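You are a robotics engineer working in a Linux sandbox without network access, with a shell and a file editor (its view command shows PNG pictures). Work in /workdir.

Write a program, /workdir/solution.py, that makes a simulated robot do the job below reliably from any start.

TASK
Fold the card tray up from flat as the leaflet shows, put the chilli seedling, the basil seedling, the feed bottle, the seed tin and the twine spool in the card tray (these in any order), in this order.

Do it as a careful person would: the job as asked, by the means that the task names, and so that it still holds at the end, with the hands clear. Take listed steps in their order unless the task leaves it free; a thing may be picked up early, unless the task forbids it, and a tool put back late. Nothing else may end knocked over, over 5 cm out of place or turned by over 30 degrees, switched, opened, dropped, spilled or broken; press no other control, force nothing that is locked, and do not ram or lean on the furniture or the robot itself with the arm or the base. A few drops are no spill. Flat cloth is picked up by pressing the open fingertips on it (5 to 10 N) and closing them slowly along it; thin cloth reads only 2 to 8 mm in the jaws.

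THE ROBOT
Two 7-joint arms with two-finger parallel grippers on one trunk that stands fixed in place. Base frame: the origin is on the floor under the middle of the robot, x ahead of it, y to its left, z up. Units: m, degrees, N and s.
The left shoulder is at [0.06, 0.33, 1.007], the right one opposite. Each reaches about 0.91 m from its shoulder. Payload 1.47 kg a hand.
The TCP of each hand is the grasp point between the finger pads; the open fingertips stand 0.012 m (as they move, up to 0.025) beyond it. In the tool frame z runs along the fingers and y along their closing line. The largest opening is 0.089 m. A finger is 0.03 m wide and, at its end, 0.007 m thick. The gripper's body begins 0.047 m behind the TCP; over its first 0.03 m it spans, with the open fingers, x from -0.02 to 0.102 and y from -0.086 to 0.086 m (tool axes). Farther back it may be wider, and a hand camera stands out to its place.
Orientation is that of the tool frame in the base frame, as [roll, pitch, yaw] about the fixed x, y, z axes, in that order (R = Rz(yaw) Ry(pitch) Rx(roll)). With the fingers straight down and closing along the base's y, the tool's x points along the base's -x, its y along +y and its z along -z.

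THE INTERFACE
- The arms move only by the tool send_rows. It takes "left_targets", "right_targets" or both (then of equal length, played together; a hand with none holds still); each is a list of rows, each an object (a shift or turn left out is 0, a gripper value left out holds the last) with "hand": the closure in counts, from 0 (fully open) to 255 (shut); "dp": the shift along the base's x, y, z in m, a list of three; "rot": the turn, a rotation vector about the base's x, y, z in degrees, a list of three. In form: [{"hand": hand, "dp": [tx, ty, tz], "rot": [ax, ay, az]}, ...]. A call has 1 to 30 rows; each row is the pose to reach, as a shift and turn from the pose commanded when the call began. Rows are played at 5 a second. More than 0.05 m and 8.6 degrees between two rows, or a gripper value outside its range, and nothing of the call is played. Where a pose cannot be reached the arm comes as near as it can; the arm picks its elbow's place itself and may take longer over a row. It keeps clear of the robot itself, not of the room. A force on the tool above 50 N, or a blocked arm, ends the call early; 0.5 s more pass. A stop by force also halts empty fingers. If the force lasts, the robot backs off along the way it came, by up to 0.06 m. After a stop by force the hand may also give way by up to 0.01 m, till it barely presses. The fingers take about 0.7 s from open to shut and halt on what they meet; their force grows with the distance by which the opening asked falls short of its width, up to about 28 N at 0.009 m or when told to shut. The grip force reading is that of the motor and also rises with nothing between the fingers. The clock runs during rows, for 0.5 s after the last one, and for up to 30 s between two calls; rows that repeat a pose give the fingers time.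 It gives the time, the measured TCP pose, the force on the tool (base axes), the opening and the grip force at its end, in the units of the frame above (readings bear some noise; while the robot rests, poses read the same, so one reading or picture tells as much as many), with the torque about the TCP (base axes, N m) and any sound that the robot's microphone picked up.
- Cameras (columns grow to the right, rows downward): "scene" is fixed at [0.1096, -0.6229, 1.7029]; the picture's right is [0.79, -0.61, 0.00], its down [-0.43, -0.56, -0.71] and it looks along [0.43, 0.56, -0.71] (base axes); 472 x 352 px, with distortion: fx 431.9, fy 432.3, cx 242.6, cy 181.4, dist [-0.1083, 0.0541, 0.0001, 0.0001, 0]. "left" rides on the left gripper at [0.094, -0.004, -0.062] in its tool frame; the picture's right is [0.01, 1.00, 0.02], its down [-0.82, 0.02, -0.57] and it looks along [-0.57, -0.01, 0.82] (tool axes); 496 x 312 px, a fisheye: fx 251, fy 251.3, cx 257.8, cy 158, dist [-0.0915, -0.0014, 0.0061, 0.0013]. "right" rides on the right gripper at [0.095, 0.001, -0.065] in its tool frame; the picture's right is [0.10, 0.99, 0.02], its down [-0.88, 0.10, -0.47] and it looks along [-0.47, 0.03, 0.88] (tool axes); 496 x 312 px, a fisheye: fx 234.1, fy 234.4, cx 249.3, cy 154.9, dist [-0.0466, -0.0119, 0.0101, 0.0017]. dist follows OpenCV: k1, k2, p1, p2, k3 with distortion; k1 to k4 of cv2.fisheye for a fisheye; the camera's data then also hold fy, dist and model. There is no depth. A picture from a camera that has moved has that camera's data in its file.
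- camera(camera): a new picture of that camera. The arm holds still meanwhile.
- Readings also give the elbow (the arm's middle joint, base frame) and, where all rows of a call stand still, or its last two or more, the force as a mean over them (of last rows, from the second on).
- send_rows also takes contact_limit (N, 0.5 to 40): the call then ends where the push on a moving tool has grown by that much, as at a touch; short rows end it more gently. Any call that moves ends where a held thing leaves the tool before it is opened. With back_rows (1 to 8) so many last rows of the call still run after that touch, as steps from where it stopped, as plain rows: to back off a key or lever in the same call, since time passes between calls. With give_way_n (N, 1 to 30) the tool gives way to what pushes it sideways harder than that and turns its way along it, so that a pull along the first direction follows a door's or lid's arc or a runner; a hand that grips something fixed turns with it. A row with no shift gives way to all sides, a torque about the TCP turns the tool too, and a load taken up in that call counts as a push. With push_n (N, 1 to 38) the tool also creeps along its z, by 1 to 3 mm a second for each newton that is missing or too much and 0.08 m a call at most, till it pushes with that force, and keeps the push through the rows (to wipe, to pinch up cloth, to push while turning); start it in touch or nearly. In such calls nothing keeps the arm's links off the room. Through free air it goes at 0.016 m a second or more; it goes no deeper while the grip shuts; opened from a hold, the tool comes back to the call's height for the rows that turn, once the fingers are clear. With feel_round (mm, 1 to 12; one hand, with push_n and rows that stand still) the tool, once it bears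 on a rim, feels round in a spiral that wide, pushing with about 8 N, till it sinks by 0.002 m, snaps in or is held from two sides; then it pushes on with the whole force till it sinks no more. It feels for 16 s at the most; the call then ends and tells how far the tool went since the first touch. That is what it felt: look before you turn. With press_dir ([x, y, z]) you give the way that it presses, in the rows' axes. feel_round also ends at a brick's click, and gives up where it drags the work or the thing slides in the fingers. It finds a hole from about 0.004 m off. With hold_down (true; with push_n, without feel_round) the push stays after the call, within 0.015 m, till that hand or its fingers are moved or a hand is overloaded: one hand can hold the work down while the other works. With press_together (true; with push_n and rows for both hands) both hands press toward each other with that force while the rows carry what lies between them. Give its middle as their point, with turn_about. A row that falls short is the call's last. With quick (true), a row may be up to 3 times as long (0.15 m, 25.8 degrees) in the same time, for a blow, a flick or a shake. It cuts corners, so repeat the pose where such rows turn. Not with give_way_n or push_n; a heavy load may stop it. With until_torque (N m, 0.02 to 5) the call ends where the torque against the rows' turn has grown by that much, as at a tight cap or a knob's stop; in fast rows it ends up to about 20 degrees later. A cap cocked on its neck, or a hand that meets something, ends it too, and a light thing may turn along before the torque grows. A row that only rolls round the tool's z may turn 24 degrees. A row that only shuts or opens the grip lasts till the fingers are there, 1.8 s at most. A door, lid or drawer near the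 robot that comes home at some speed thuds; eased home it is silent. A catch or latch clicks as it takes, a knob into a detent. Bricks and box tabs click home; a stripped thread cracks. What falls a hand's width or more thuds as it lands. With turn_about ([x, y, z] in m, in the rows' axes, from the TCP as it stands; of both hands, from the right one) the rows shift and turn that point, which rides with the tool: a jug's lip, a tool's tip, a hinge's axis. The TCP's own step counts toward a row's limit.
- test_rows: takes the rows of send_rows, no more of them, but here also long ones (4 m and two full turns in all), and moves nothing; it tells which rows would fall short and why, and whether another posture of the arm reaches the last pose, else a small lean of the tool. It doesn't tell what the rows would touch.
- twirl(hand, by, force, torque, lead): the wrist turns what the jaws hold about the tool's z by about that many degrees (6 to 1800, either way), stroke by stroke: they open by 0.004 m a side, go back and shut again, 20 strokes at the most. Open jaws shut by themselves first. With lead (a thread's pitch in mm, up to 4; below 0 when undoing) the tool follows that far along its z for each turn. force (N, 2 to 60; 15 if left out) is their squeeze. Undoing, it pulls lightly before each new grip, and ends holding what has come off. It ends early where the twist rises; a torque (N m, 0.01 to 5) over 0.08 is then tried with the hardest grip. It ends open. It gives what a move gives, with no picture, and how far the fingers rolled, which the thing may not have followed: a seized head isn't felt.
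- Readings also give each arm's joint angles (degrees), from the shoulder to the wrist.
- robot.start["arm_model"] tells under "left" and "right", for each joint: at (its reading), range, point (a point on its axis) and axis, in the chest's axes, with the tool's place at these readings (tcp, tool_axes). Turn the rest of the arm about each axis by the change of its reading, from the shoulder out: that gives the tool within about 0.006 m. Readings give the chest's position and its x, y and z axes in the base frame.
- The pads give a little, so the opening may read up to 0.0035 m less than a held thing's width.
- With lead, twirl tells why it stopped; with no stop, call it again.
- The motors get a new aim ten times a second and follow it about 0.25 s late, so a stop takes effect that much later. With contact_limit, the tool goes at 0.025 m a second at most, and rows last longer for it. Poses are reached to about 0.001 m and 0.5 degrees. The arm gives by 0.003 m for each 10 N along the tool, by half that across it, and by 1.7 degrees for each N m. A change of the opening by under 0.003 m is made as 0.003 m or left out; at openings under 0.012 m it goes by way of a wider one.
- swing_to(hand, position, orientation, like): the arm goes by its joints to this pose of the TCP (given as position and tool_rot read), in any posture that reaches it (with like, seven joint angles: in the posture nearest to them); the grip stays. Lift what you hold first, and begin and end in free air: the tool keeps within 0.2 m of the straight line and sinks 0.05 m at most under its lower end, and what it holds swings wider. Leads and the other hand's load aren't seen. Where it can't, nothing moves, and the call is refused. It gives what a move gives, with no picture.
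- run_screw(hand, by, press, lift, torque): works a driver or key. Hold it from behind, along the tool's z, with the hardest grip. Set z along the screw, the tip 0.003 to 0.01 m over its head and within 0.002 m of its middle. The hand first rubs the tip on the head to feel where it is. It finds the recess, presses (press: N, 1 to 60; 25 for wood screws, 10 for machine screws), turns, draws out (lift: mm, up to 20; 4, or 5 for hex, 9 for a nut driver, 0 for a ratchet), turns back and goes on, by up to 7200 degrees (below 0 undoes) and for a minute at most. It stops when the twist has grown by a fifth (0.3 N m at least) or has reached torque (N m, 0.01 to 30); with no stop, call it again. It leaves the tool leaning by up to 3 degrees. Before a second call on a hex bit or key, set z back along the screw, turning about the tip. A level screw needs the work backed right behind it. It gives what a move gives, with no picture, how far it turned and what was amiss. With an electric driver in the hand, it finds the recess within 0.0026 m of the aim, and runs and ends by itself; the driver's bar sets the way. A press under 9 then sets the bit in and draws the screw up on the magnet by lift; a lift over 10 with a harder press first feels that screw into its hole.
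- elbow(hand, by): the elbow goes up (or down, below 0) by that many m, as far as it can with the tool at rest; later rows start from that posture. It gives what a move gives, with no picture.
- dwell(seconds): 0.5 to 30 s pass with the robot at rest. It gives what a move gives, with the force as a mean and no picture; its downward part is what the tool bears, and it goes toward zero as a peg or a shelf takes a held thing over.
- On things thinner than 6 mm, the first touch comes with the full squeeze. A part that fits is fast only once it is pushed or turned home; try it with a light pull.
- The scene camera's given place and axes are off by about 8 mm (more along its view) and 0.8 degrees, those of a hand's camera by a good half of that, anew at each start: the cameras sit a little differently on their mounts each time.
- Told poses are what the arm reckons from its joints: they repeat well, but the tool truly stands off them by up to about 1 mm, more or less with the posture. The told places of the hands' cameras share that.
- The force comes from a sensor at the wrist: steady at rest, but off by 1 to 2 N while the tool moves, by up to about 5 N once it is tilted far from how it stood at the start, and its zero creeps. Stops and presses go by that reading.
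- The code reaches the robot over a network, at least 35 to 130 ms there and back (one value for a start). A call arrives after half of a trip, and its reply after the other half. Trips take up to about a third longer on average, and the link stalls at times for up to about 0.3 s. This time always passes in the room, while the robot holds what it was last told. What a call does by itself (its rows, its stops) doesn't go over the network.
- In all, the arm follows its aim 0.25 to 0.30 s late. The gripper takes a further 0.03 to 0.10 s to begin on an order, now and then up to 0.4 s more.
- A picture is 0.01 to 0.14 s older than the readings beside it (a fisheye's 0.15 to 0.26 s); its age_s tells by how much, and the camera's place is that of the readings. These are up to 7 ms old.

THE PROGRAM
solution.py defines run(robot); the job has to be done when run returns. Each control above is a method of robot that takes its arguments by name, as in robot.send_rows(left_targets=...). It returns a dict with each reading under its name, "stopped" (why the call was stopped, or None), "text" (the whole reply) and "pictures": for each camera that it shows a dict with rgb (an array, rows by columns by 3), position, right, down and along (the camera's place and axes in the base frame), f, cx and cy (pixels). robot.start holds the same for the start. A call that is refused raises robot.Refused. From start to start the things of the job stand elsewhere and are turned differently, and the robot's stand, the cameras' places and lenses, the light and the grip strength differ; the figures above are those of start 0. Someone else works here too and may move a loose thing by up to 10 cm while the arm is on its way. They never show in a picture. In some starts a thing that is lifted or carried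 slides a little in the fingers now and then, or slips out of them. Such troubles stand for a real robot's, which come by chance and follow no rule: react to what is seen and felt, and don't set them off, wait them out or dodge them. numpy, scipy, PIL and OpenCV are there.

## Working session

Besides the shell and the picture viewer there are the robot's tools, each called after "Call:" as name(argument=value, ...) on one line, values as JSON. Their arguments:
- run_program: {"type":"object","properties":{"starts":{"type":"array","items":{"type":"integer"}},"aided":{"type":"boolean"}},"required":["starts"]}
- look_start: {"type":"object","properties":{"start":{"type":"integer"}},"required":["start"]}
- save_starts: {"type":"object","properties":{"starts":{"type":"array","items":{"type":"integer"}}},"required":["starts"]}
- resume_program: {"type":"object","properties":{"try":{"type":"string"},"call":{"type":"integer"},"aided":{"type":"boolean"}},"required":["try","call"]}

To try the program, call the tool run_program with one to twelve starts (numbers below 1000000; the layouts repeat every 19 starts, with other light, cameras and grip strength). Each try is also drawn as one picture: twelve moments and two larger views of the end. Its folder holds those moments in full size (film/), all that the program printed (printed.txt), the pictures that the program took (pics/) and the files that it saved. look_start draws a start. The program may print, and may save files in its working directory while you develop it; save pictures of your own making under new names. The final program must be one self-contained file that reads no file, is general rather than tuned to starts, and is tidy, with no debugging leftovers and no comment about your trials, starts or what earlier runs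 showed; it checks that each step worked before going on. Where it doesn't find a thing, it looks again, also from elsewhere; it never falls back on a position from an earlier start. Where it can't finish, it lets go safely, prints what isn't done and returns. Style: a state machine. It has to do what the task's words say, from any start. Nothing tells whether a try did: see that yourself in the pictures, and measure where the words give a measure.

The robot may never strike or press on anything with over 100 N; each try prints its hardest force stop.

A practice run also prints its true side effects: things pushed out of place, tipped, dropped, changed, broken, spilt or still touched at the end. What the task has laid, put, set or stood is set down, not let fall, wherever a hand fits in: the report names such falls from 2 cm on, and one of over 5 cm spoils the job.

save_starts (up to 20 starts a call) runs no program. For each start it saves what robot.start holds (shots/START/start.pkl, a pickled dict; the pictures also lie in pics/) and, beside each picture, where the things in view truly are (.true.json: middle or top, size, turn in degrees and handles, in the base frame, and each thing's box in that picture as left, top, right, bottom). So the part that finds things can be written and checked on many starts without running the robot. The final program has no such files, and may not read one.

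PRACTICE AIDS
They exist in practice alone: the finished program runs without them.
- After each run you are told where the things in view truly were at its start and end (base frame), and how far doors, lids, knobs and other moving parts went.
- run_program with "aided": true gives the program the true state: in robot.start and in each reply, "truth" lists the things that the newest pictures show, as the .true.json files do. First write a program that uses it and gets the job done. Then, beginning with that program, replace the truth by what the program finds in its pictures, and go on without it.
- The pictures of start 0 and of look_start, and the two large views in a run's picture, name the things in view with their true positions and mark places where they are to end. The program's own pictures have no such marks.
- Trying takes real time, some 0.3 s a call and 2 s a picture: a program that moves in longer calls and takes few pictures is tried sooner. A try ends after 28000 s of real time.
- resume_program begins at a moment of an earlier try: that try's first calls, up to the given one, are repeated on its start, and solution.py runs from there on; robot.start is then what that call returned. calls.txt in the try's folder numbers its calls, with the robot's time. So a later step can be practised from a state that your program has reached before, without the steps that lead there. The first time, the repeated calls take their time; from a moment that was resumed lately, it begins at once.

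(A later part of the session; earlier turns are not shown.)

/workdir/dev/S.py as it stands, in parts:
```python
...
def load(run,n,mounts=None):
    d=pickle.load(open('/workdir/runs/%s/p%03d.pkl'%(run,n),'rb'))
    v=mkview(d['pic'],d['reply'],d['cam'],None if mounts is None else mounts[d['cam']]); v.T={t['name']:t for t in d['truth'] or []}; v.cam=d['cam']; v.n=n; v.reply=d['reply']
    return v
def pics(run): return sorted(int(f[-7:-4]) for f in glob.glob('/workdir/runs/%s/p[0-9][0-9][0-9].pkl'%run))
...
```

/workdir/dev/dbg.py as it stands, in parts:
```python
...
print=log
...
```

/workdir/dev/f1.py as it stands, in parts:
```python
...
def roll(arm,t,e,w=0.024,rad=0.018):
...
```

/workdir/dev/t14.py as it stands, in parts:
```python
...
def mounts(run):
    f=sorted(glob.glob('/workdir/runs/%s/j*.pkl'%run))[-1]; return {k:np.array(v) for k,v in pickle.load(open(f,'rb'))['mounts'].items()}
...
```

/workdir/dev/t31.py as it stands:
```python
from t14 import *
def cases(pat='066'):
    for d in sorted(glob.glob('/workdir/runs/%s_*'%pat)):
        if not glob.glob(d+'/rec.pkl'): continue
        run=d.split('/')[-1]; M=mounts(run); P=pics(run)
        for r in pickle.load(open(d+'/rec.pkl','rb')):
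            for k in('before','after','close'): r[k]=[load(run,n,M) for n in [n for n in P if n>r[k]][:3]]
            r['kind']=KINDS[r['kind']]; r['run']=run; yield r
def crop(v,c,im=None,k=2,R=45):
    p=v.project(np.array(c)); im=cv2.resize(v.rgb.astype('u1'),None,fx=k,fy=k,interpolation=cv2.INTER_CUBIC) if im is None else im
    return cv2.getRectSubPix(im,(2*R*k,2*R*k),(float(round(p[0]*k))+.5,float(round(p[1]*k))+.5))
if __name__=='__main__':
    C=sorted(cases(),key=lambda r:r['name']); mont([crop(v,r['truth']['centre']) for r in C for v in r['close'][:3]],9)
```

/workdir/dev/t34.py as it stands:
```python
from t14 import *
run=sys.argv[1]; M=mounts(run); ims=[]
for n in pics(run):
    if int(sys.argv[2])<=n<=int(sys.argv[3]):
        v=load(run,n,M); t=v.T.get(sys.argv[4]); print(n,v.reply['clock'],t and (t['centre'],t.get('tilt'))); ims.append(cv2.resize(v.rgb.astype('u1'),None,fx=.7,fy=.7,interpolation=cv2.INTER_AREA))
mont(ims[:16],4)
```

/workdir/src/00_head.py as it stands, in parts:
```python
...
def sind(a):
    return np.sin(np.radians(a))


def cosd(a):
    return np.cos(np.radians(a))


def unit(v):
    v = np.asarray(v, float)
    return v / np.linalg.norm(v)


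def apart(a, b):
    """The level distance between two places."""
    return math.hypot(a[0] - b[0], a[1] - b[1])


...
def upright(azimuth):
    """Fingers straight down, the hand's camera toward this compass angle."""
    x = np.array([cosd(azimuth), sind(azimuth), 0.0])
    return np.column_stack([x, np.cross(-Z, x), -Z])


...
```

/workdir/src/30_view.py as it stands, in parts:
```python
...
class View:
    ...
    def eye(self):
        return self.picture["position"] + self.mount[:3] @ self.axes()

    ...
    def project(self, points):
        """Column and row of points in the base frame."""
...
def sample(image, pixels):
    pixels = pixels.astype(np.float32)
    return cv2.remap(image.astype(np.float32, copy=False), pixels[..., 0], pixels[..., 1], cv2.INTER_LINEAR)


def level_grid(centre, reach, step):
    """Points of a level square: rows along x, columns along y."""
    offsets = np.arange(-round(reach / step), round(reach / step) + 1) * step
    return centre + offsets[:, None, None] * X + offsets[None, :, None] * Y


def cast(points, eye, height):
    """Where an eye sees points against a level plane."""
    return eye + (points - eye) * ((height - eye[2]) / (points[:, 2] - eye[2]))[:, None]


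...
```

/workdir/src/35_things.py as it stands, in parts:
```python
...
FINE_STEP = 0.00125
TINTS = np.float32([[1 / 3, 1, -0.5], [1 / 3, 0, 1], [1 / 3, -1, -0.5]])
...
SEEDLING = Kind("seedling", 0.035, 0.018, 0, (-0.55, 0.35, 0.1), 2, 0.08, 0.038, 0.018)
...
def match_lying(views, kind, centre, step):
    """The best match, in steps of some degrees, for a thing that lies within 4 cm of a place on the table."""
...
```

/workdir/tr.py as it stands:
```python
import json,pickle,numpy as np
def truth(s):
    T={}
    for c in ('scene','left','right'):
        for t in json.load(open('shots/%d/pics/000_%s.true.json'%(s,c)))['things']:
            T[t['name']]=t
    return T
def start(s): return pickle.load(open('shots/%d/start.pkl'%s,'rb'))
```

```bash
cd /workdir && cat dev/t14.py; cat dev/t32.py; cat dev/t37.py
```

```text
import S
from S import *
def mounts(run):
    f=sorted(glob.glob('/workdir/runs/%s/j*.pkl'%run))[-1]; return {k:np.array(v) for k,v in pickle.load(open(f,'rb'))['mounts'].items()}
NAMES={'chilli seedling':SEEDLING,'basil seedling':SEEDLING,'feed bottle':BOTTLE,'seed tin':TIN,'twine spool':SPOOL}
if __name__=='__main__':
  for run,ns in (('036_start16',(453,456,459)),('036_start16',(409,412,415)),('036_start16',(316,319,322)),('033_start3',(481,484,487)),('033_start3',(390,393,396))):
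    M=mounts(run); vs=[load(run,n,M) for n in ns]; T={}
    for v in vs: T.update(v.T)
    print(run,ns)
    for name,k in NAMES.items():
        if name not in T: continue
        t=T[name]; top=np.r_[t['centre'][:2],t['foot_top_z'][0]+k.top*t['size'][2]/k.height]
        g=level_grid(top,0.04,FINE_STEP); c=np.linalg.norm(g-top,axis=2)
        m=np.array([top_matches(vs,k,g+dz*Z,k.radius*np.linspace(.86,1.1,7)) for dz in(-.003,0,.003)])[...,c<0.005]
        cols=np.concatenate([((sample(v.logs,v.project(g))-v.exposure)@TINTS)[c<0.8*k.radius] for v in vs])
        lk=np.exp(-0.5*(((cols-k.colour)/[0.35,0.22,0.2])**2).sum(1)).mean()*2.5
        print('  %-16s size %s m%.2f r%d like %.2f'%(name,t['size'],m.max(),m.max((0,2)).argmax(),lk),np.percentile(cols,[25,50,75],axis=0).T.round(2).tolist())
from t31 import *
def draw(v,th,k=2):
    im=cv2.resize(v.rgb.astype('u1'),None,fx=k,fy=k,interpolation=cv2.INTER_CUBIC); along=upright(th.heading)[:,0]
    across, angles = unit(np.cross(along, v.eye() - th.top)), np.linspace(0, 180, 7)[:, None]
    rim = cosd(angles) * across + sind(angles) * np.cross(across, along)
    for first,last,radius in SIDES[th.kind][1]:
        loop = th.top - th.kind.height / 2 * along + np.vstack([first * along + radius * rim, last * along + radius * rim[::-1]])
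        cv2.polylines(im,[np.round(((v.project(loop)+.5)*k-.5)*16).astype('i4')],True,(0,0,255),1,cv2.LINE_AA,4)
    return im
def colour(views,th):
    along=upright(th.heading)[:,0]; g=level_grid(th.top+(SIDES[th.kind][1][0][1]/2-th.kind.height/2)*along,0.009,FINE_STEP)
    c=np.concatenate([((sample(v.logs,v.project(g))-v.exposure)@TINTS).reshape(-1,3) for v in views]); return np.median(c,0).round(2),c.std(0).round(2)
if __name__=='__main__':
  ims=[]
  for r in sorted(cases(sys.argv[1]),key=lambda r:r['name']):
    k=r['kind']; c=np.r_[r['truth']['centre'][:2],r['z']]; t0=time.time()
    F=find_lying(r['after'],k,r['beside'],0.24); dt=time.time()-t0
    th=match_lying(r['close'],k,c,range(0,360,5))
    print(r['run'],r['name'][:6],r['truth'].get('tilt'),'far %.2f other %.2f %.0fs'%(max([t.match for t in F if apart(t.top,c)<0.03],default=0),max([t.match for t in F if apart(t.top,c)>0.05],default=0),dt),'close %.2f flip %.2f e%.0f'%(th.match,match_lying(r['close'],k,c,range(th.heading+45,th.heading+316,5)).match,apart(th.top,c)*1e3),*colour(r['close'],th))
    ims.append(crop(r['close'][1],r['truth']['centre'],draw(r['close'][1],th)))
  mont(ims,9)
from t14 import *
from multiprocessing import Pool
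cv2.setNumThreads(1)
def triples(run):
    d='/workdir/runs/'+run; J=sorted((int(re.search(r'j(\d+)',f[len(d):])[1]),f) for f in glob.glob(d+'/j*.pkl')); P=sorted(int(re.search(r'/p(\d+)\.pkl',f)[1]) for f in glob.glob(d+'/p[0-9]*.pkl'))
    for (n,f),(m,_) in zip(J,J[1:]+[(9999,0)]):
        S_=pickle.load(open(f,'rb'))
        if S_['step'][0]=='find_things' and S_['step'][1][0] is not None:
            ps=[p for p in P if n<p<=m]; M={k:np.array(v) for k,v in S_['mounts'].items()}; t=Tray(0); t.values.update(S_['tray'])
            yield n,t,S_,[[load(run,p,M) for p in ps[i:i+3]] for i in range(0,len(ps)-2,3)]
def work(run):
    out=[]; done=set()
    for n,t,S_,TR in triples(run):
        for i,vs in enumerate(TR):
            T={}
            for v in vs: T.update(v.T)
            c=(vs[0].eye()+vs[2].eye())/2
            for name,k in NAMES.items():
                if name not in T or apart(T[name]['centre'],c)>0.22: continue
                tr_=T[name]; tilt=tr_.get('tilt',0); key=(name,tuple(np.round(np.array(tr_['centre'])*40)),tuple(np.round(c[:2]*20)))
                if key in done or (tilt<10 and i>1): continue
                done.add(key); p=np.r_[tr_['centre'][:2],t['z']]
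                up=max([x.match for x in find_things(vs,p,0.06) if x.kind is k and apart(x.top,p)<0.03],default=0)
                ly=match_lying(vs,k,p,range(0,360,15)); ins=(np.abs(t.local(p)[:2])<t.measures()[:2]).all()
                out.append((k.name,tilt>10,bool(ins),run[-3:],tilt,vs[0].n,round(apart(p,c),2),round(float(up),2),round(float(ly.match),2),round(apart(ly.top,p)*1e3)))
    return out
if __name__=='__main__':
    R=sum(Pool(8).map(work,[d.split('/')[-1] for d in sorted(glob.glob('/workdir/runs/069_*'))]),[]); pickle.dump(R,open('/tmp/R.pkl','wb'))
    for key,g in itertools.groupby(sorted(R),key=lambda r:r[:3]+(r[3:4] if r[1] else ())):
        g=list(g)
        if not key[1]: print(key,len(g),'up min %.2f med %.2f'%(min(r[7] for r in g),np.median([r[7] for r in g])),'ly max %.2f'%max(r[8] for r in g),'worst diff %.2f'%min(r[7]-r[8] for r in g))
        else: print(key,' '.join('t%d/d%.0f:%.0f,%.0f/e%d'%(r[4],r[6]*100,r[7]*100,r[8]*100,r[9]) for r in sorted(g,key=lambda r:r[6])[:7]))
```

```bash
cd /workdir && python3 dev/t34.py 071_start206 496 524 'basil seedling'; sed -n 1,40p dev/t31.py
```

```text
496 988.7 ([0.357, -0.218, 0.754], 90)
499 993.1 ([0.357, -0.218, 0.754], 90)
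503 999.0 ([0.357, -0.218, 0.754], 90)
506 1013.2 ([0.357, -0.218, 0.754], 90)
509 1017.6 ([0.357, -0.218, 0.754], 90)
512 1022.1 ([0.357, -0.218, 0.754], 90)
516 1060.3 ([0.357, -0.218, 0.754], 90)
519 1064.7 ([0.357, -0.218, 0.754], 90)
522 1069.2 ([0.357, -0.218, 0.754], 90)
from t14 import *
def cases(pat='066'):
    for d in sorted(glob.glob('/workdir/runs/%s_*'%pat)):
        if not glob.glob(d+'/rec.pkl'): continue
        run=d.split('/')[-1]; M=mounts(run); P=pics(run)
        for r in pickle.load(open(d+'/rec.pkl','rb')):
            for k in('before','after','close'): r[k]=[load(run,n,M) for n in [n for n in P if n>r[k]][:3]]
            r['kind']=KINDS[r['kind']]; r['run']=run; yield r
def crop(v,c,im=None,k=2,R=45):
    p=v.project(np.array(c)); im=cv2.resize(v.rgb.astype('u1'),None,fx=k,fy=k,interpolation=cv2.INTER_CUBIC) if im is None else im
    return cv2.getRectSubPix(im,(2*R*k,2*R*k),(float(round(p[0]*k))+.5,float(round(p[1]*k))+.5))
if __name__=='__main__':
    C=sorted(cases(),key=lambda r:r['name']); mont([crop(v,r['truth']['centre']) for r in C for v in r['close'][:3]],9)
```

View /workdir/v/o.png

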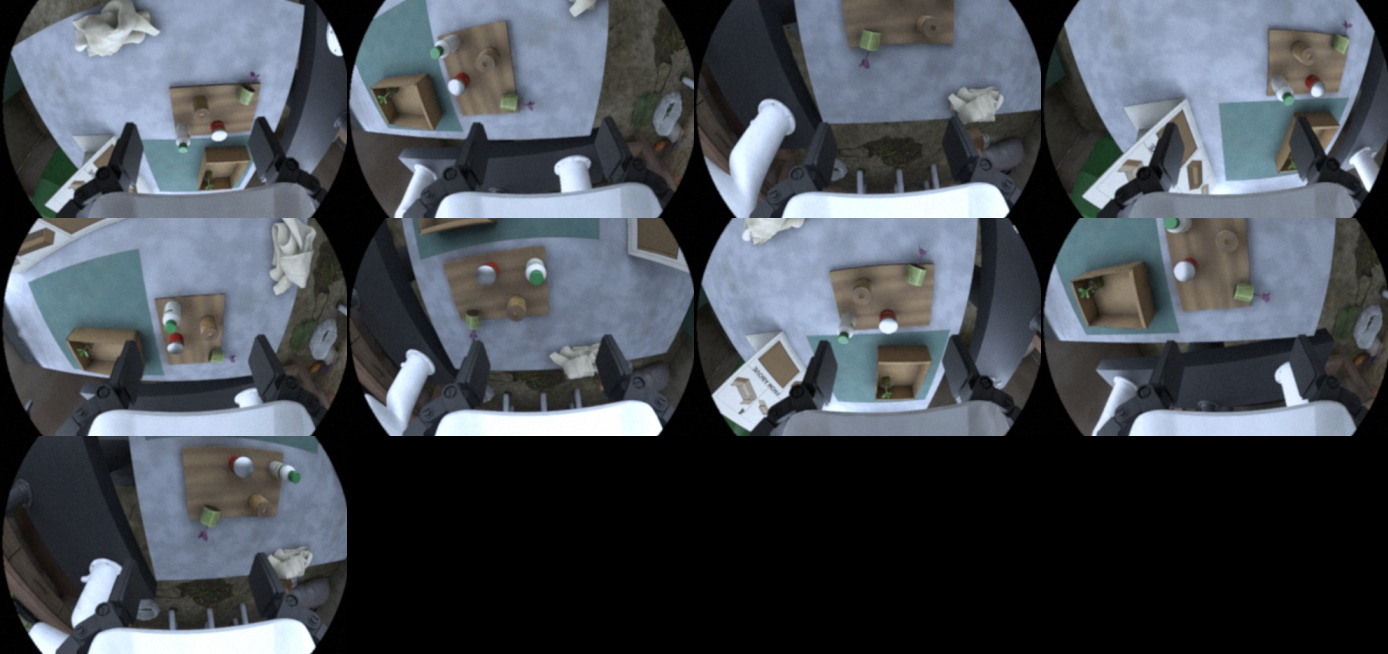

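```bash
cd /workdir && cat > dev/t38.py <<'E'
from t31 import *
import S
from multiprocessing import Pool
cv2.setNumThreads(1)
def templates(parts,kind, middle, heading, eye, half):
    along = upright(heading)[:, 0]
    across, angles = unit(np.cross(along, eye - middle)), np.linspace(0, 180, 7)[:, None]
    rim = cosd(angles) * across + sind(angles) * np.cross(across, along)
    edges, side = np.zeros((2 * half + 1, 2 * half + 1, 2), np.float32), np.zeros((2 * half + 1, 2 * half + 1), np.float32)
    for first, last, r0, r1 in parts:
        loop = middle - kind.height / 2 * along + np.vstack([first * along + r0 * rim, last * along + r1 * rim[::-1]])
        cells = (cast(loop, eye, middle[2]) - middle)[:, 1::-1] / FINE_STEP + half
        for a, b in zip(cells, np.roll(cells, -1, 0)):
            edge = -np.exp(2j * np.angle((b - a) @ [1j, 1]))
            cv2.line(edges, a.round().astype(int).tolist(), b.round().astype(int).tolist(), (edge.real, edge.imag))
        cv2.fillPoly(side, [cells.round().astype(np.int32)], -1 if first else 1)
    return edges / np.float32(max(1, edges.any(2).sum())), side / np.float32(max(1, (side > 0).sum()))
def leafy(views,p):
    g=level_grid(p,0.016,FINE_STEP)
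    return np.mean([sample(v.logs@TINTS[:,2],v.project(g)).std() for v in views])
def work(a):
    name,run,vs,c=a; out=[name[:6],run[-8:]]
    for r0,r1 in((0.0178,0.0178),(0.0155,0.0185),(0.0145,0.0185)):
        S.side_templates=lambda *a:templates(((0,0.036,r0,r1),(0.042,0.062,0.0015,0.0015)),*a)
        th=S.match_lying(vs,SEEDLING,c,5); al=upright(th.heading)[:,0]; pot=th.top-0.022*al
        out.append('%.2f e%2.0f lf %.3f %.3f |'%(th.match,apart(th.top,c)*1e3,leafy(vs,pot+0.046*al),leafy(vs,pot-0.046*al)))
    return ' '.join(out)
if __name__=='__main__':
    A=[(r['name'],r['run'],r['close'],np.r_[r['truth']['centre'][:2],r['z']]) for r in cases() if r['kind'] is SEEDLING and r['truth'].get('tilt',0)>45]
    for run,name in (('071_start206','basil seedling'),('071_start197','chilli seedling'),('071_start201','chilli seedling'),('071_start202','basil seedling'),('071_start205','basil seedling')):
        M=mounts(run); P=[n for n in pics(run) if n>380]; V=[load(run,n,M) for n in P]; z=pickle.load(open(sorted(glob.glob('/workdir/runs/%s/j*.pkl'%run))[-1],'rb'))['tray']['z']; k=0
        for i in range(len(V)-2):
            vs=V[i:i+3]; t=vs[1].T.get(name)
            if t and t.get('tilt',0)>80 and vs[2].n-vs[0].n<9 and apart((vs[0].eye()+vs[2].eye())/2,t['centre'])<0.045 and apart(vs[0].eye(),vs[2].eye())>0.15 and k<2:
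                A.append((name,run,vs,np.r_[t['centre'][:2],z])); k+=1
    for a in A: print(work(a))
E
cd dev && python3 t38.py
```

```text
chilli _start12 0.45 e 0 lf 0.123 0.003 | 0.47 e 0 lf 0.123 0.003 | 0.44 e 0 lf 0.123 0.003 |
basil  _start12 0.51 e 1 lf 0.120 0.009 | 0.53 e 1 lf 0.120 0.009 | 0.53 e 1 lf 0.120 0.009 |
basil  6_start2 0.58 e 3 lf 0.148 0.008 | 0.56 e 3 lf 0.148 0.008 | 0.56 e 3 lf 0.148 0.008 |
chilli 6_start2 0.62 e 3 lf 0.135 0.014 | 0.59 e 2 lf 0.135 0.012 | 0.57 e 3 lf 0.135 0.013 |
basil  6_start3 0.64 e 1 lf 0.126 0.046 | 0.58 e 1 lf 0.126 0.046 | 0.54 e 1 lf 0.126 0.046 |
basil  start206 0.42 e 5 lf 0.086 0.009 | 0.39 e41 lf 0.009 0.087 | 0.39 e41 lf 0.009 0.087 |
chilli start197 0.56 e 2 lf 0.183 0.035 | 0.58 e 3 lf 0.184 0.033 | 0.57 e 2 lf 0.183 0.034 |
chilli start197 0.61 e 2 lf 0.181 0.035 | 0.59 e 3 lf 0.181 0.034 | 0.60 e 3 lf 0.181 0.034 |
chilli start201 0.47 e 3 lf 0.109 0.012 | 0.51 e 3 lf 0.109 0.013 | 0.52 e 3 lf 0.109 0.012 |
chilli start201 0.49 e 3 lf 0.109 0.014 | 0.53 e 4 lf 0.109 0.014 | 0.53 e 3 lf 0.109 0.014 |
basil  start202 0.57 e 3 lf 0.133 0.070 | 0.61 e 3 lf 0.133 0.070 | 0.60 e 2 lf 0.132 0.068 |
basil  start202 0.55 e 2 lf 0.132 0.067 | 0.59 e 3 lf 0.133 0.068 | 0.57 e 3 lf 0.133 0.068 |
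basil  start205 0.34 e 4 lf 0.137 0.017 | 0.34 e 1 lf 0.141 0.015 | 0.35 e 1 lf 0.141 0.015 |
basil  start205 0.44 e 2 lf 0.143 0.026 | 0.40 e 3 lf 0.143 0.026 | 0.40 e 2 lf 0.143 0.026 |
```

```bash
cd /workdir && ls runs/071_start201 | grep -v -E '^(j|p)[0-9]+' | head -20; grep -l -i -E "tipped|side effect" -r runs/071_start201 runs/071_start207 runs/062_* --include=*.txt --include=*.json | head; for r in 061 062; do dev/odd $r | cut -c1-170; done
```

```text
calls.txt
film
film.png
full.txt
log.txt
pics
printed.txt
solution.py
== 061_start247017 find_tray() x6 lift_wall(-1,) x2 put(4,) x6 
      1 While putting a thing in the tray: the tray is no longer where it was
      1   [589] right ['right hand out of reach, approached as far as the arm can: row 14 (row 14: joint 7 at its end (1 is at the shoulder); short by 0.016 m
      1 While putting a thing in the tray: the right arm does not reach far enough
      1   [590] right ['right hand out of reach, approached as far as the arm can: row 3 (row 3: joint 7 at its end (1 is at the shoulder); short by 0.004 m a
      1   [591] right ['right hand out of reach, approached as far as the arm can: row 2 (row 2: joint 7 at its end (1 is at the shoulder); short by 0.004 m a
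      1   [596] right ['right hand out of reach, approached as far as the arm can: row 1 (row 1: joint 7 at its end (1 is at the shoulder); short by 0.015 m a
== 061_start304004 find_things(4,) x2 pick(4,) x2 
      1 While picking a thing up: the feed bottle is not in the jaws
== 061_start380000 
== 061_start399001 swivel() x2 
== 061_start418002 find_tray() x3 swivel() x4 
      1   [60] left ['stopped in row 8 (left hand): the force on the tool passed its limit at 50 N (the readings are from after the stop); the commanded pose 
      1 While turning the tray square: the left arm's move was stopped by a hard push
      1   [77] left ['stopped in row 7 (left hand): the force on the tool passed its limit at 50 N (the readings are from after the stop); the commanded pose 
      1 While turning the tray square: the left arm's move was stopped by a hard push
      1   [94] left ['stopped in row 4 (left hand): the force on the tool passed its limit at 50 N (the readings are from after the stop); the commanded pose 
      1 While turning the tray square: the left arm's move was stopped by a hard push
== 061_start437005 put(1,) x2 
      1 While putting a thing in the tray: something is in the way of the twine spool
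== 061_start456006 find_things(4,) x6 find_tray() x6 swivel() x2 
      1 Gave up while finding the things.
      1 Not done: 1 x seed tin not seen standing in the tray.
      1 Not done: 1 x feed bottle not seen standing in the tray.
      1 Not done: 2 x seedling not seen standing in the tray.
      1 Not done: 1 x twine spool not seen standing in the tray.
== 061_start475007 
== 061_start494010 
== 061_start513011 
== 062_start532017 
== 062_start551006 swivel() x2 
== 062_start570012 find_tray() x6 put(4,) x6 
      1   [600] right ['right hand out of reach, approached as far as the arm can: row 14 (row 14: joint 7 at its end (1 is at the shoulder); short by 0.016 m
      1 While putting a thing in the tray: the right arm does not reach far enough
      1   [601] right ['right hand out of reach, approached as far as the arm can: row 3 (row 3: joint 7 at its end (1 is at the shoulder); short by 0.004 m a
      1   [602] right ['right hand out of reach, approached as far as the arm can: row 2 (row 2: joint 7 at its end (1 is at the shoulder); short by 0.004 m a
      1   [607] right ['right hand out of reach, approached as far as the arm can: row 1 (row 1: joint 7 at its end (1 is at the shoulder); short by 0.016 m a
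      1 While putting a thing in the tray: the right arm does not reach far enough
== 062_start589013 put(3,) x2 swivel() x2 
== 062_start608014 lift_wall(-1,) x2 
== 062_start627015 
== 062_start646016 lift_wall(1,) x2 
== 062_start665018 swivel() x2 
== 062_start684003 find_things(4,) x6 find_tray() x2 put(4,) x2 swivel() x2 
      1 While putting a thing in the tray: the feed bottle is not in the jaws
      5 While finding the things: not all five things are to be seen
      1 Gave up while finding the things.
      1 Not done: 1 x feed bottle not seen standing in the tray.
== 062_start703008 
      1   [318] left ['stopped in row 1 (right hand): the force on the tool passed its limit at 50 N (the readings are from after the stop); the commanded pos
      1 While rolling an inner wall in: the left arm's move was stopped by a hard push
== 062_start722009 find_things(2,) x2 pick(2,) x2 put(2,) x2 
      1 While putting a thing in the tray: the seed tin is not in the jaws
== 062_start741002 find_tray() x3 put(3,) x2 swivel() x3 
      1   [59] left ['stopped in row 9 (left hand): the force on the tool passed its limit at 50 N (the readings are from after the stop); the commanded pose 
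      1 While turning the tray square: the left arm's move was stopped by a hard push
      1   [77] left ['stopped in row 3 (left hand): the force on the tool passed its limit at 67 N (the readings are from after the stop); the commanded pose 
      1 While turning the tray square: the left arm's move was stopped by a hard push
```

```bash
cd /workdir && cat src/50_fold.py
```

```text
# ---------------------------------------------------------------- folding

class Folder:
    """The folding strokes. One hand presses the floor down while the other works."""

    def __init__(self, rig, tray):
        self.rig, self.tray = rig, tray

    def clearance(self):
        """A height for the fingertips above every panel."""
        tray = self.tray
        ajar = any(15 < tray["outer", end] < 78 for end in BOTH)
        return max(tray["z"] + (0.1 if ajar else 0.06), *(outline[:, 2].max() for outline, _ in tray.panels())) + 0.025

    def hold_place(self):
        """How far from the floor's middle, toward its own end, a hand holds."""
        return self.tray["length"] / 2 - 0.062

    def crosswise(self, end, lean):
        """The jaws closing across the tray, the camera and the wrist's lean toward an end."""
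        return leaning(upright(self.tray["yaw"] + 90 * end), end * self.tray.axes()[1], lean)

    def stand_back(self, end):
        place = np.array([0.42, 0.13 + 0.35 * end, self.tray["z"] + 0.2])
        if np.linalg.norm(self.rig.arm(end).tip() - place) > 0.01:
            self.rig.arm(end).travel(place, upright(90 * end), None, place[2])

    def land(self, arm, spot, rot, tolerance=0.004):
        """Bring the shut fingers down on flat card; gives the height of the table under it."""
        above = self.clearance() - self.tray["z"] if self.tray["wall", -1] > 10 else 0.03
        arm.travel(spot + min(above, 0.07) * Z, rot, 0, self.tray["z"] + 0.14)
        table = arm.touch_down(0.08) - FINGER_HALF_WIDTH * abs(rot[2, 0]) - CARD
        if abs(table - self.tray["z"]) > tolerance:
            raise Trouble(f"the {arm.hand} hand did not come down on flat card")
        return table

    def hold(self, end, side):
        """Press the floor down; with a side, stand back from that long wall and brace against a push on it."""
        arm, tray = self.rig.arm(end), self.tray
        self.land(arm, tray.at(-0.025 * side, end * self.hold_place()), self.crosswise(end, 13))
        arm.hold_down(35 if side else 28, 0.33 * side * tray.axes()[0])

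    def holds(self, end, side):
        arm = self.rig.arm(end)
        return arm.force()[2] > 12 and apart(arm.tip(), self.tray.at(-0.025 * side, end * self.hold_place())) < 0.016

    def slide(self, by):
        tray = self.tray
        self.land(self.rig.left, tray.at(), upright(45))
        self.rig.left.drag([1.1 * by], 12)
        tray["x"], tray["y"], _ = tray.at() + by

    def tow(self, by):
        """Move the folded tray by the top of its left end, clear of what stands in it."""
        arm, tray = self.rig.left, self.tray
        arm.travel(*self.lengthwise(1, -0.011, tray["height"] + 0.02, 0, 0.03), tray["z"] + 0.14)
        if arm.shift(-0.03 * Z, step=0.005, contact_limit=3):
            raise Trouble("the fingers met something on their way down to the tray's end")
        arm.go(width=0, step=0.01)
        arm.shift(by, step=0.008)
        arm.follow([(None, None, 0.03), (None, None, None), (arm.aimed_tip() + 0.06 * Z, None, None)], step=0.01)
        tray["x"], tray["y"], _ = tray.at() + by

    def swivel(self, degrees):
        """Turn the tray about the right hand's fingers, by its flat left end."""
        tray = self.tray
        pivot, spot = tray.at(0, -self.hold_place()), tray.at(0, tray["length"] / 2 + 0.075)
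        self.land(self.rig.right, pivot, leaning(upright(-90), -Y, 18))
        self.rig.right.hold_down(6)
        self.land(self.rig.left, spot, upright(90))
        self.rig.left.drag([turn(Z, a) @ (spot - pivot) + pivot - spot for a in np.linspace(0, 1.25 * degrees, 7)[1:]], 15)
        tray["x"], tray["y"], _ = turn(Z, degrees) @ (tray.at() - pivot) + pivot
        tray["yaw"] += degrees

    def lift_edge(self, arm, hinge, out, length, angle, top, force, rot):
        """Raise a panel by the friction of the shut fingers on its free edge; tells whether they felt it come along.

        A flat panel's edge lies level with the fingers' very end, so it is first flexed once:
        that leaves it a little off the table, where the fingers' side gets a firm purchase on it.
        """
        def edge(a):
            return length * (out * cosd(a) + Z * sind(a))

        def arc(first, last):
            return [(arm.aimed_tip() + edge(a) - edge(first), None, None) for a in np.linspace(first, last, 7)[1:]]

        def carried(first, last, push):
            arm.press(-out, push, arc(first, last))
            return arm.force() @ out > 0.3 * push

        def engage():
            if rise < 0.002:
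                if arm.touch_down(0.02) > self.tray["z"] + 0.002:
                    raise Trouble("the fingers came down on the card")
                arm.press(-Z, 4, [(None, None, None)] * 2 + [(arm.aimed_tip() - 0.009 * out, None, None)], step=0.002)
            else:
                arm.go(beside + rise * Z - 0.008 * out, step=0.003)
            loaded = arm.aimed_tip() + arm.give((arm.force() @ out - force) * out)
            arm.press(-out, force, [(loaded, None, None)], rest=4, step=0.003)

        beside, rise = hinge + out * (length * cosd(angle) + FINGER_END + 0.005), length * sind(angle) - 0.008
        arm.travel(beside + max(rise, 0.006) * Z, rot, 0, self.clearance())
        engage()
        if angle < 4:
            if not carried(0, 22, force):
                arm.shift(0.04 * Z)
                return False
            self.rig.call("dwell", seconds=1)
            carried(22, 11, 0.7 * force)
            arm.go(beside + 0.006 * Z, step=0.002)
            engage()
        middle = min(angle + 22, 44)
        lifted = carried(angle, middle, force) and carried(middle, 46, force)
        if lifted:
            arm.follow(arc(46, top))
        arm.shift(0.03 * Z + 0.025 * out, step=0.008)
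        return lifted

    def lift_wall(self, side, force):
        tray = self.tray
        w, _, h = tray.measures()
        self.lift_edge(self.rig.left, tray.at(side * w, 0.02 - self.hold_place()), side * tray.axes()[0], h,
                       tray["wall", side], 72, force, self.crosswise(1, 0))

    def crease_wall(self, side, top, seconds):
        """Bend a raised long wall far over and keep it there, so that it springs back to upright."""
        arm, tray = self.rig.left, self.tray
        w, _, h = tray.measures()
        y, radius = 0.105 - self.hold_place(), h - 0.01

        def point(x, z):
            return tray.at(side * (w + x), y, z), None, None

        def bent(a):
            return point(radius * cosd(a) + CARD / 2 * sind(a) + FINGER_END, CARD / 2 * (1 - cosd(a)) + radius * sind(a))

        arm.travel(point(h + 0.018, 0.01)[0], self.crosswise(1, 0), 0, self.clearance())
        arm.follow([point(0.011 + h * cosd(a), h * sind(a) - 0.018) for a in range(30, 90, 10)]
                   + [bent(a) for a in np.linspace(90, top, 13)], step=0.012)
        arm.go(bent(top)[0] - arm.give(arm.force()))
        self.rig.call("dwell", seconds=seconds)
        arm.follow([bent(a) for a in np.linspace(top, 90, 7)] + [point(0.04, 0.04)], step=0.012)

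    def astride(self, side, end, x, y, z, width):
        """The jaws astride a long wall: the outer pad x outside the wall and y beyond the ear's crease."""
        w, l, _ = self.tray.measures()
        return self.tray.at(side * (w + x - width / 2), end * (l - CARD + y), z), self.crosswise(end, 8), width

    def crease_ear(self, side, end, seconds):
        """Sweep an ear right round against its wall, so that it springs back to a right angle."""
        arm = self.rig.arm(end)

        def point(x, y, width=0.0, z=0.022):
            return self.astride(side, end, x, y, z, width)

        arm.travel(*point(0.06, 0.036, 0.075), self.clearance())
        arm.follow([point(x, y, 0.042) for x, y in ((0, 0.042), (-0.015, 0.046), (-0.028, 0.04), (-0.04, 0.015), (-0.042, -0.008))]
                   + [point(-0.031, -0.027, 0.03), point(-0.014, -0.032)], step=0.012)
        self.rig.call("dwell", seconds=seconds)
        arm.follow([point(-0.031, -0.027), point(-0.04, -0.01), point(-0.038, 0.024), point(-0.038, 0.024, z=0.08)], step=0.012)

    def square_wall(self, side, end):
        """Set a long wall just short of upright: any farther in, it would catch the inner walls' sides."""
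        arm = self.rig.arm(end)

        def point(x, width, z=0.04):
            return self.astride(side, end, x, -0.027, z, width)

        arm.travel(*point(0.025, 0.04), self.clearance())
        arm.follow([point(0.0045, 0.005), point(0.0045, 0.005)], step=0.004)
        arm.follow([point(0.016, 0.03), point(0.016, 0.03, 0.08)], step=0.01)

    def lengthwise(self, end, u, z, lean, width):
        """The jaws closing along the tray: the outer pad's end u inside an end's crease, the wrist leaning out."""
        tray = self.tray
        return (tray.at(0, end * (tray["length"] / 2 - u - width / 2 * cosd(lean)), z + width / 2 * sind(lean)),
                leaning(upright(tray["yaw"]), end * tray.axes()[1], lean), width)

    def lift_flap(self, end, force):
        """Bend an end's inner wall up a little, so that a finger fits under it."""
        tray = self.tray
        _, l, h = tray.measures()
        return self.lift_edge(self.rig.arm(end), tray.at(0, end * (l + h + 0.0015)), end * tray.axes()[1], h + 0.0045,
                              max(0, tray["top", end] + tray["inner", end] - 8), 58, force, upright(tray["yaw"]))

    def raise_end(self, end):
        """Pinch the lifted inner wall and draw the end wall upright by it."""
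        arm, h = self.rig.arm(end), self.tray["height"]
        outer, inner, depth = h + 0.0015, h + 0.0045, 0.024

        def grip(wall, flap, lean, width):
            return self.lengthwise(end, depth * sind(lean) - outer * cosd(wall) - inner * cosd(flap) - CARD / 2,
                                   outer * sind(wall) + inner * sind(flap) - depth * cosd(lean), lean, width)

        arm.travel(*self.lengthwise(end, -outer - inner, 0.006, 30, 0.05), self.clearance())
        arm.follow([grip(3, 32, 30, 0.045), grip(8, 45, 30, 0.035), grip(14, 55, 30, 0.02), grip(18, 60, 30, 0),
                    (None, None, None)], step=0.007)
        if not 0.001 < arm.read("width") < 0.007:
            raise Trouble("the jaws missed the inner wall")
        arm.follow([grip(a, max(a, 60), 90 - max(a, 60), 0) for a in range(24, 91, 6)])
        arm.follow([self.lengthwise(end, -0.055, 0.1, 0, 0.05), self.lengthwise(end, -0.055, 0.14, 0, 0.05)], step=0.01)

    def crease_top(self, end):
        """Push an end that has sprung open upright again, and press the narrow strip on its top level."""
        arm, h = self.rig.arm(end), self.tray["height"]
        arc = [self.lengthwise(end, -(h + 0.005) * cosd(a) - FINGER_END, CARD / 2 + (h + 0.005) * sind(a), 0, 0)
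               for a in range(22, 93, 10)]
        arm.travel(*arc[0], self.clearance())
        arm.follow(arc, step=0.006)
        for force in (12, 24, 33):
            arm.go(self.lengthwise(end, 0.003, h + 0.001, 0, 0)[0] + arm.give(-force * Z), step=0.003)
        self.rig.call("dwell", seconds=6)
        arm.relax()
        arm.follow(arc[::-1], step=0.006)

    def roll_end(self, end, recrease):
        """Wipe the inner wall over the ears and down inside."""
        arm, h = self.rig.arm(end), self.tray["height"]

        def outer(u, z, lean, width):
            return self.lengthwise(end, u, z, lean, width)

        def inner(u, z, lean, width):
            return outer(u - width * cosd(lean), z - width * sind(lean), lean, width)

        if self.tray["top", end] + self.tray["inner", end] < 50:
            arm.travel(*inner(-0.11, 0.055, 0, 0), self.clearance())
            arm.follow([inner(-0.055, 0.065, 15, 0), inner(-0.025, h + 0.018, 25, 0)], step=0.01)
            wipe = [inner(0.018 * sind(a) - 0.002, h + 0.002 + 0.018 * cosd(a), 25, 0.024) for a in range(0, 111, 22)]
        else:
            if recrease:
                self.crease_top(end)
            # The hand leans and opens only as it comes in, which keeps it off the things beside the tray.
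            arm.travel(*outer(-0.075, 0.014, 10, 0), self.clearance())
            arm.follow([outer(-0.05, 0.02, 28, 0.02), outer(-0.025, 0.03, 38, 0.05), outer(-0.002, h - 0.015, 40, 0.07)], step=0.008)
            wipe = [outer(-0.002, h - 0.012, 40, 0.03)]
        arm.follow(wipe + [outer(-0.002, h - 0.02, 12, 0.024), outer(-0.002, h - 0.028, 0, 0.024)], step=0.004)
        self.rig.arm(-end).relax()
        # The fingers come up before they open: a loaded fingertip would stick to the card and buckle.
        arm.follow([outer(-0.003, h - 0.006, 0, width) for width in (0.024, 0.042)], step=0.004)
        self.pinch_end(end)

    def pinch_end(self, end):
        """From astride an end, squeeze its two walls together until the tabs stand over their slots.

        The tray jerks as the tabs snap past the floor, so the other hand stops pressing first.
        """
        arm, h = self.rig.arm(end), self.tray["height"]
        arm.go(*self.lengthwise(end, -0.003, 0.011, 0, 0.042), step=0.004)
        for _ in range(3):
            self.rig.arm(-end).relax()
            arm.follow([self.lengthwise(end, -0.002, 0.011, 0, 0.026), self.lengthwise(end, -0.002, 0.016, 0, 0.01)], step=0.004)
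            arm.go(width=0)
            thickness = arm.read("width")
            arm.go(width=0.03, step=0.015)
            if thickness < TOP_STRIP + CARD + 0.0003:
                break
        arm.go(*self.lengthwise(end, -0.012, h + 0.03, 0, 0.03), step=0.015)

    def lock_end(self, end, pinch):
        """Press on an end wall's top to drive its tabs home."""
        arm, h = self.rig.arm(end), self.tray["height"]
        if pinch:
            arm.travel(*self.lengthwise(end, -0.005, h + 0.01, 0, 0.042), self.clearance())
            self.pinch_end(end)
        arm.travel(*self.lengthwise(end, 0.005, h + 0.014, 0, 0), self.clearance())
        arm.touch_down(0.02)
        for force in (12, 23):
            arm.go(arm.tip() + arm.give(-force * Z), step=0.003)
        arm.relax()
```

```bash
cd /workdir && ls runs | grep -E "^06[3-9]" | tr '\n' ' '; grep -l "passed its limit" runs/06[3-9]*/full.txt runs/07*/full.txt; dev/fl 062_start741002 50 62 's/\| bw.*rwt=[-0-9]*//'
```

```text
063_start741002 064_start741002 065_start741002 066_start12 066_start16 066_start2 066_start3 066_start7 067_start684003 068_start684003 069_start190 069_start191 069_start192 069_start194 069_start195 069_start196 069_start198 069_start200 runs/065_start741002/full.txt
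runs/069_start195/full.txt
runs/069_start198/full.txt
50 dwell right t=103.8 p[ 0.4202 -0.2201  0.9324] F[0.0, 0.3, 0.3] w0.0888 g0.1 q[ 22 -16  -4 138  -2  59 108] |  None None tNone 
52 left t=107.4 p[0.4202 0.4806 0.9326] F[0.3, 0.0, -0.2] w0.0888 g0.0 q[-10 -14 -12 135  -3  59  70] |  None None tNone 
53 right t=111.2 p[0.4322 0.1147 0.7622] F[-0.2, 0.5, 0.7] w0.0 g21.9 q[ 36  28  12 116  17  24 121] |  None None tNone 
54 right t=114.5 p[0.4322 0.1152 0.7404] F[-0.8, 0.5, 1.0] w0.0 g21.7 q[ 36  31  12 116  17  21 120] |  None None tNone ["stopped in row 14 (right hand): touch
55 right t=115.9 p[0.4318 0.1149 0.7401] F[0.4, 0.2, 4.5] w0.0 g22.2 q[ 36  31  12 116  18  20 120] |  None None tNone 
56 left t=118.9 p[0.298  0.3024 0.7633] F[0.1, 0.2, 0.2] w0.0 g22.7 q[  0 -24   9 175   7  30  92] |  None None tNone 
57 left t=122.6 p[0.2995 0.3024 0.7356] F[0.0, 0.0, -0.2] w0.0 g22.0 q[ -1 -15  10 175   7  20  92] |  None None tNone ["stopped in row 16 (left hand): touch
58 left t=123.6 p[0.2996 0.3024 0.7354] F[-0.1, 0.4, 14.7] w0.0 g21.9 q[  0 -15  10 175   7  19  92] |  None None tNone 
59 left t=125.8 p[0.3375 0.3234 0.7358] F[-0.2, 0.2, 0.9] w0.0 g22.4 q[ -5  -8   8 168   3  20  89] |  None None tNone ['stopped in row 9 (left hand): the force on the tool passed its limit at 50 N (t
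60 left t=129.0 p[0.42   0.4808 0.9329] F[0.0, 0.2, 0.0] w0.0 g22.5 q[-14 -14  -8 134  -2  61  69] |  None None tNone 
61 right t=132.8 p[ 0.4203 -0.2193  0.9331] F[-0.8, 0.2, 0.4] w0.0 g21.8 q[ 20 -17  -3 136  -1  61 107] |  None None tNone 
62 left t=136.1 p[0.3818 0.1995 0.913 ] F[-0.1, 0.1, 0.0] w0.0888 g0.1 q[ 16 -21   6 145   2  56  17] |  None None tNone 
```

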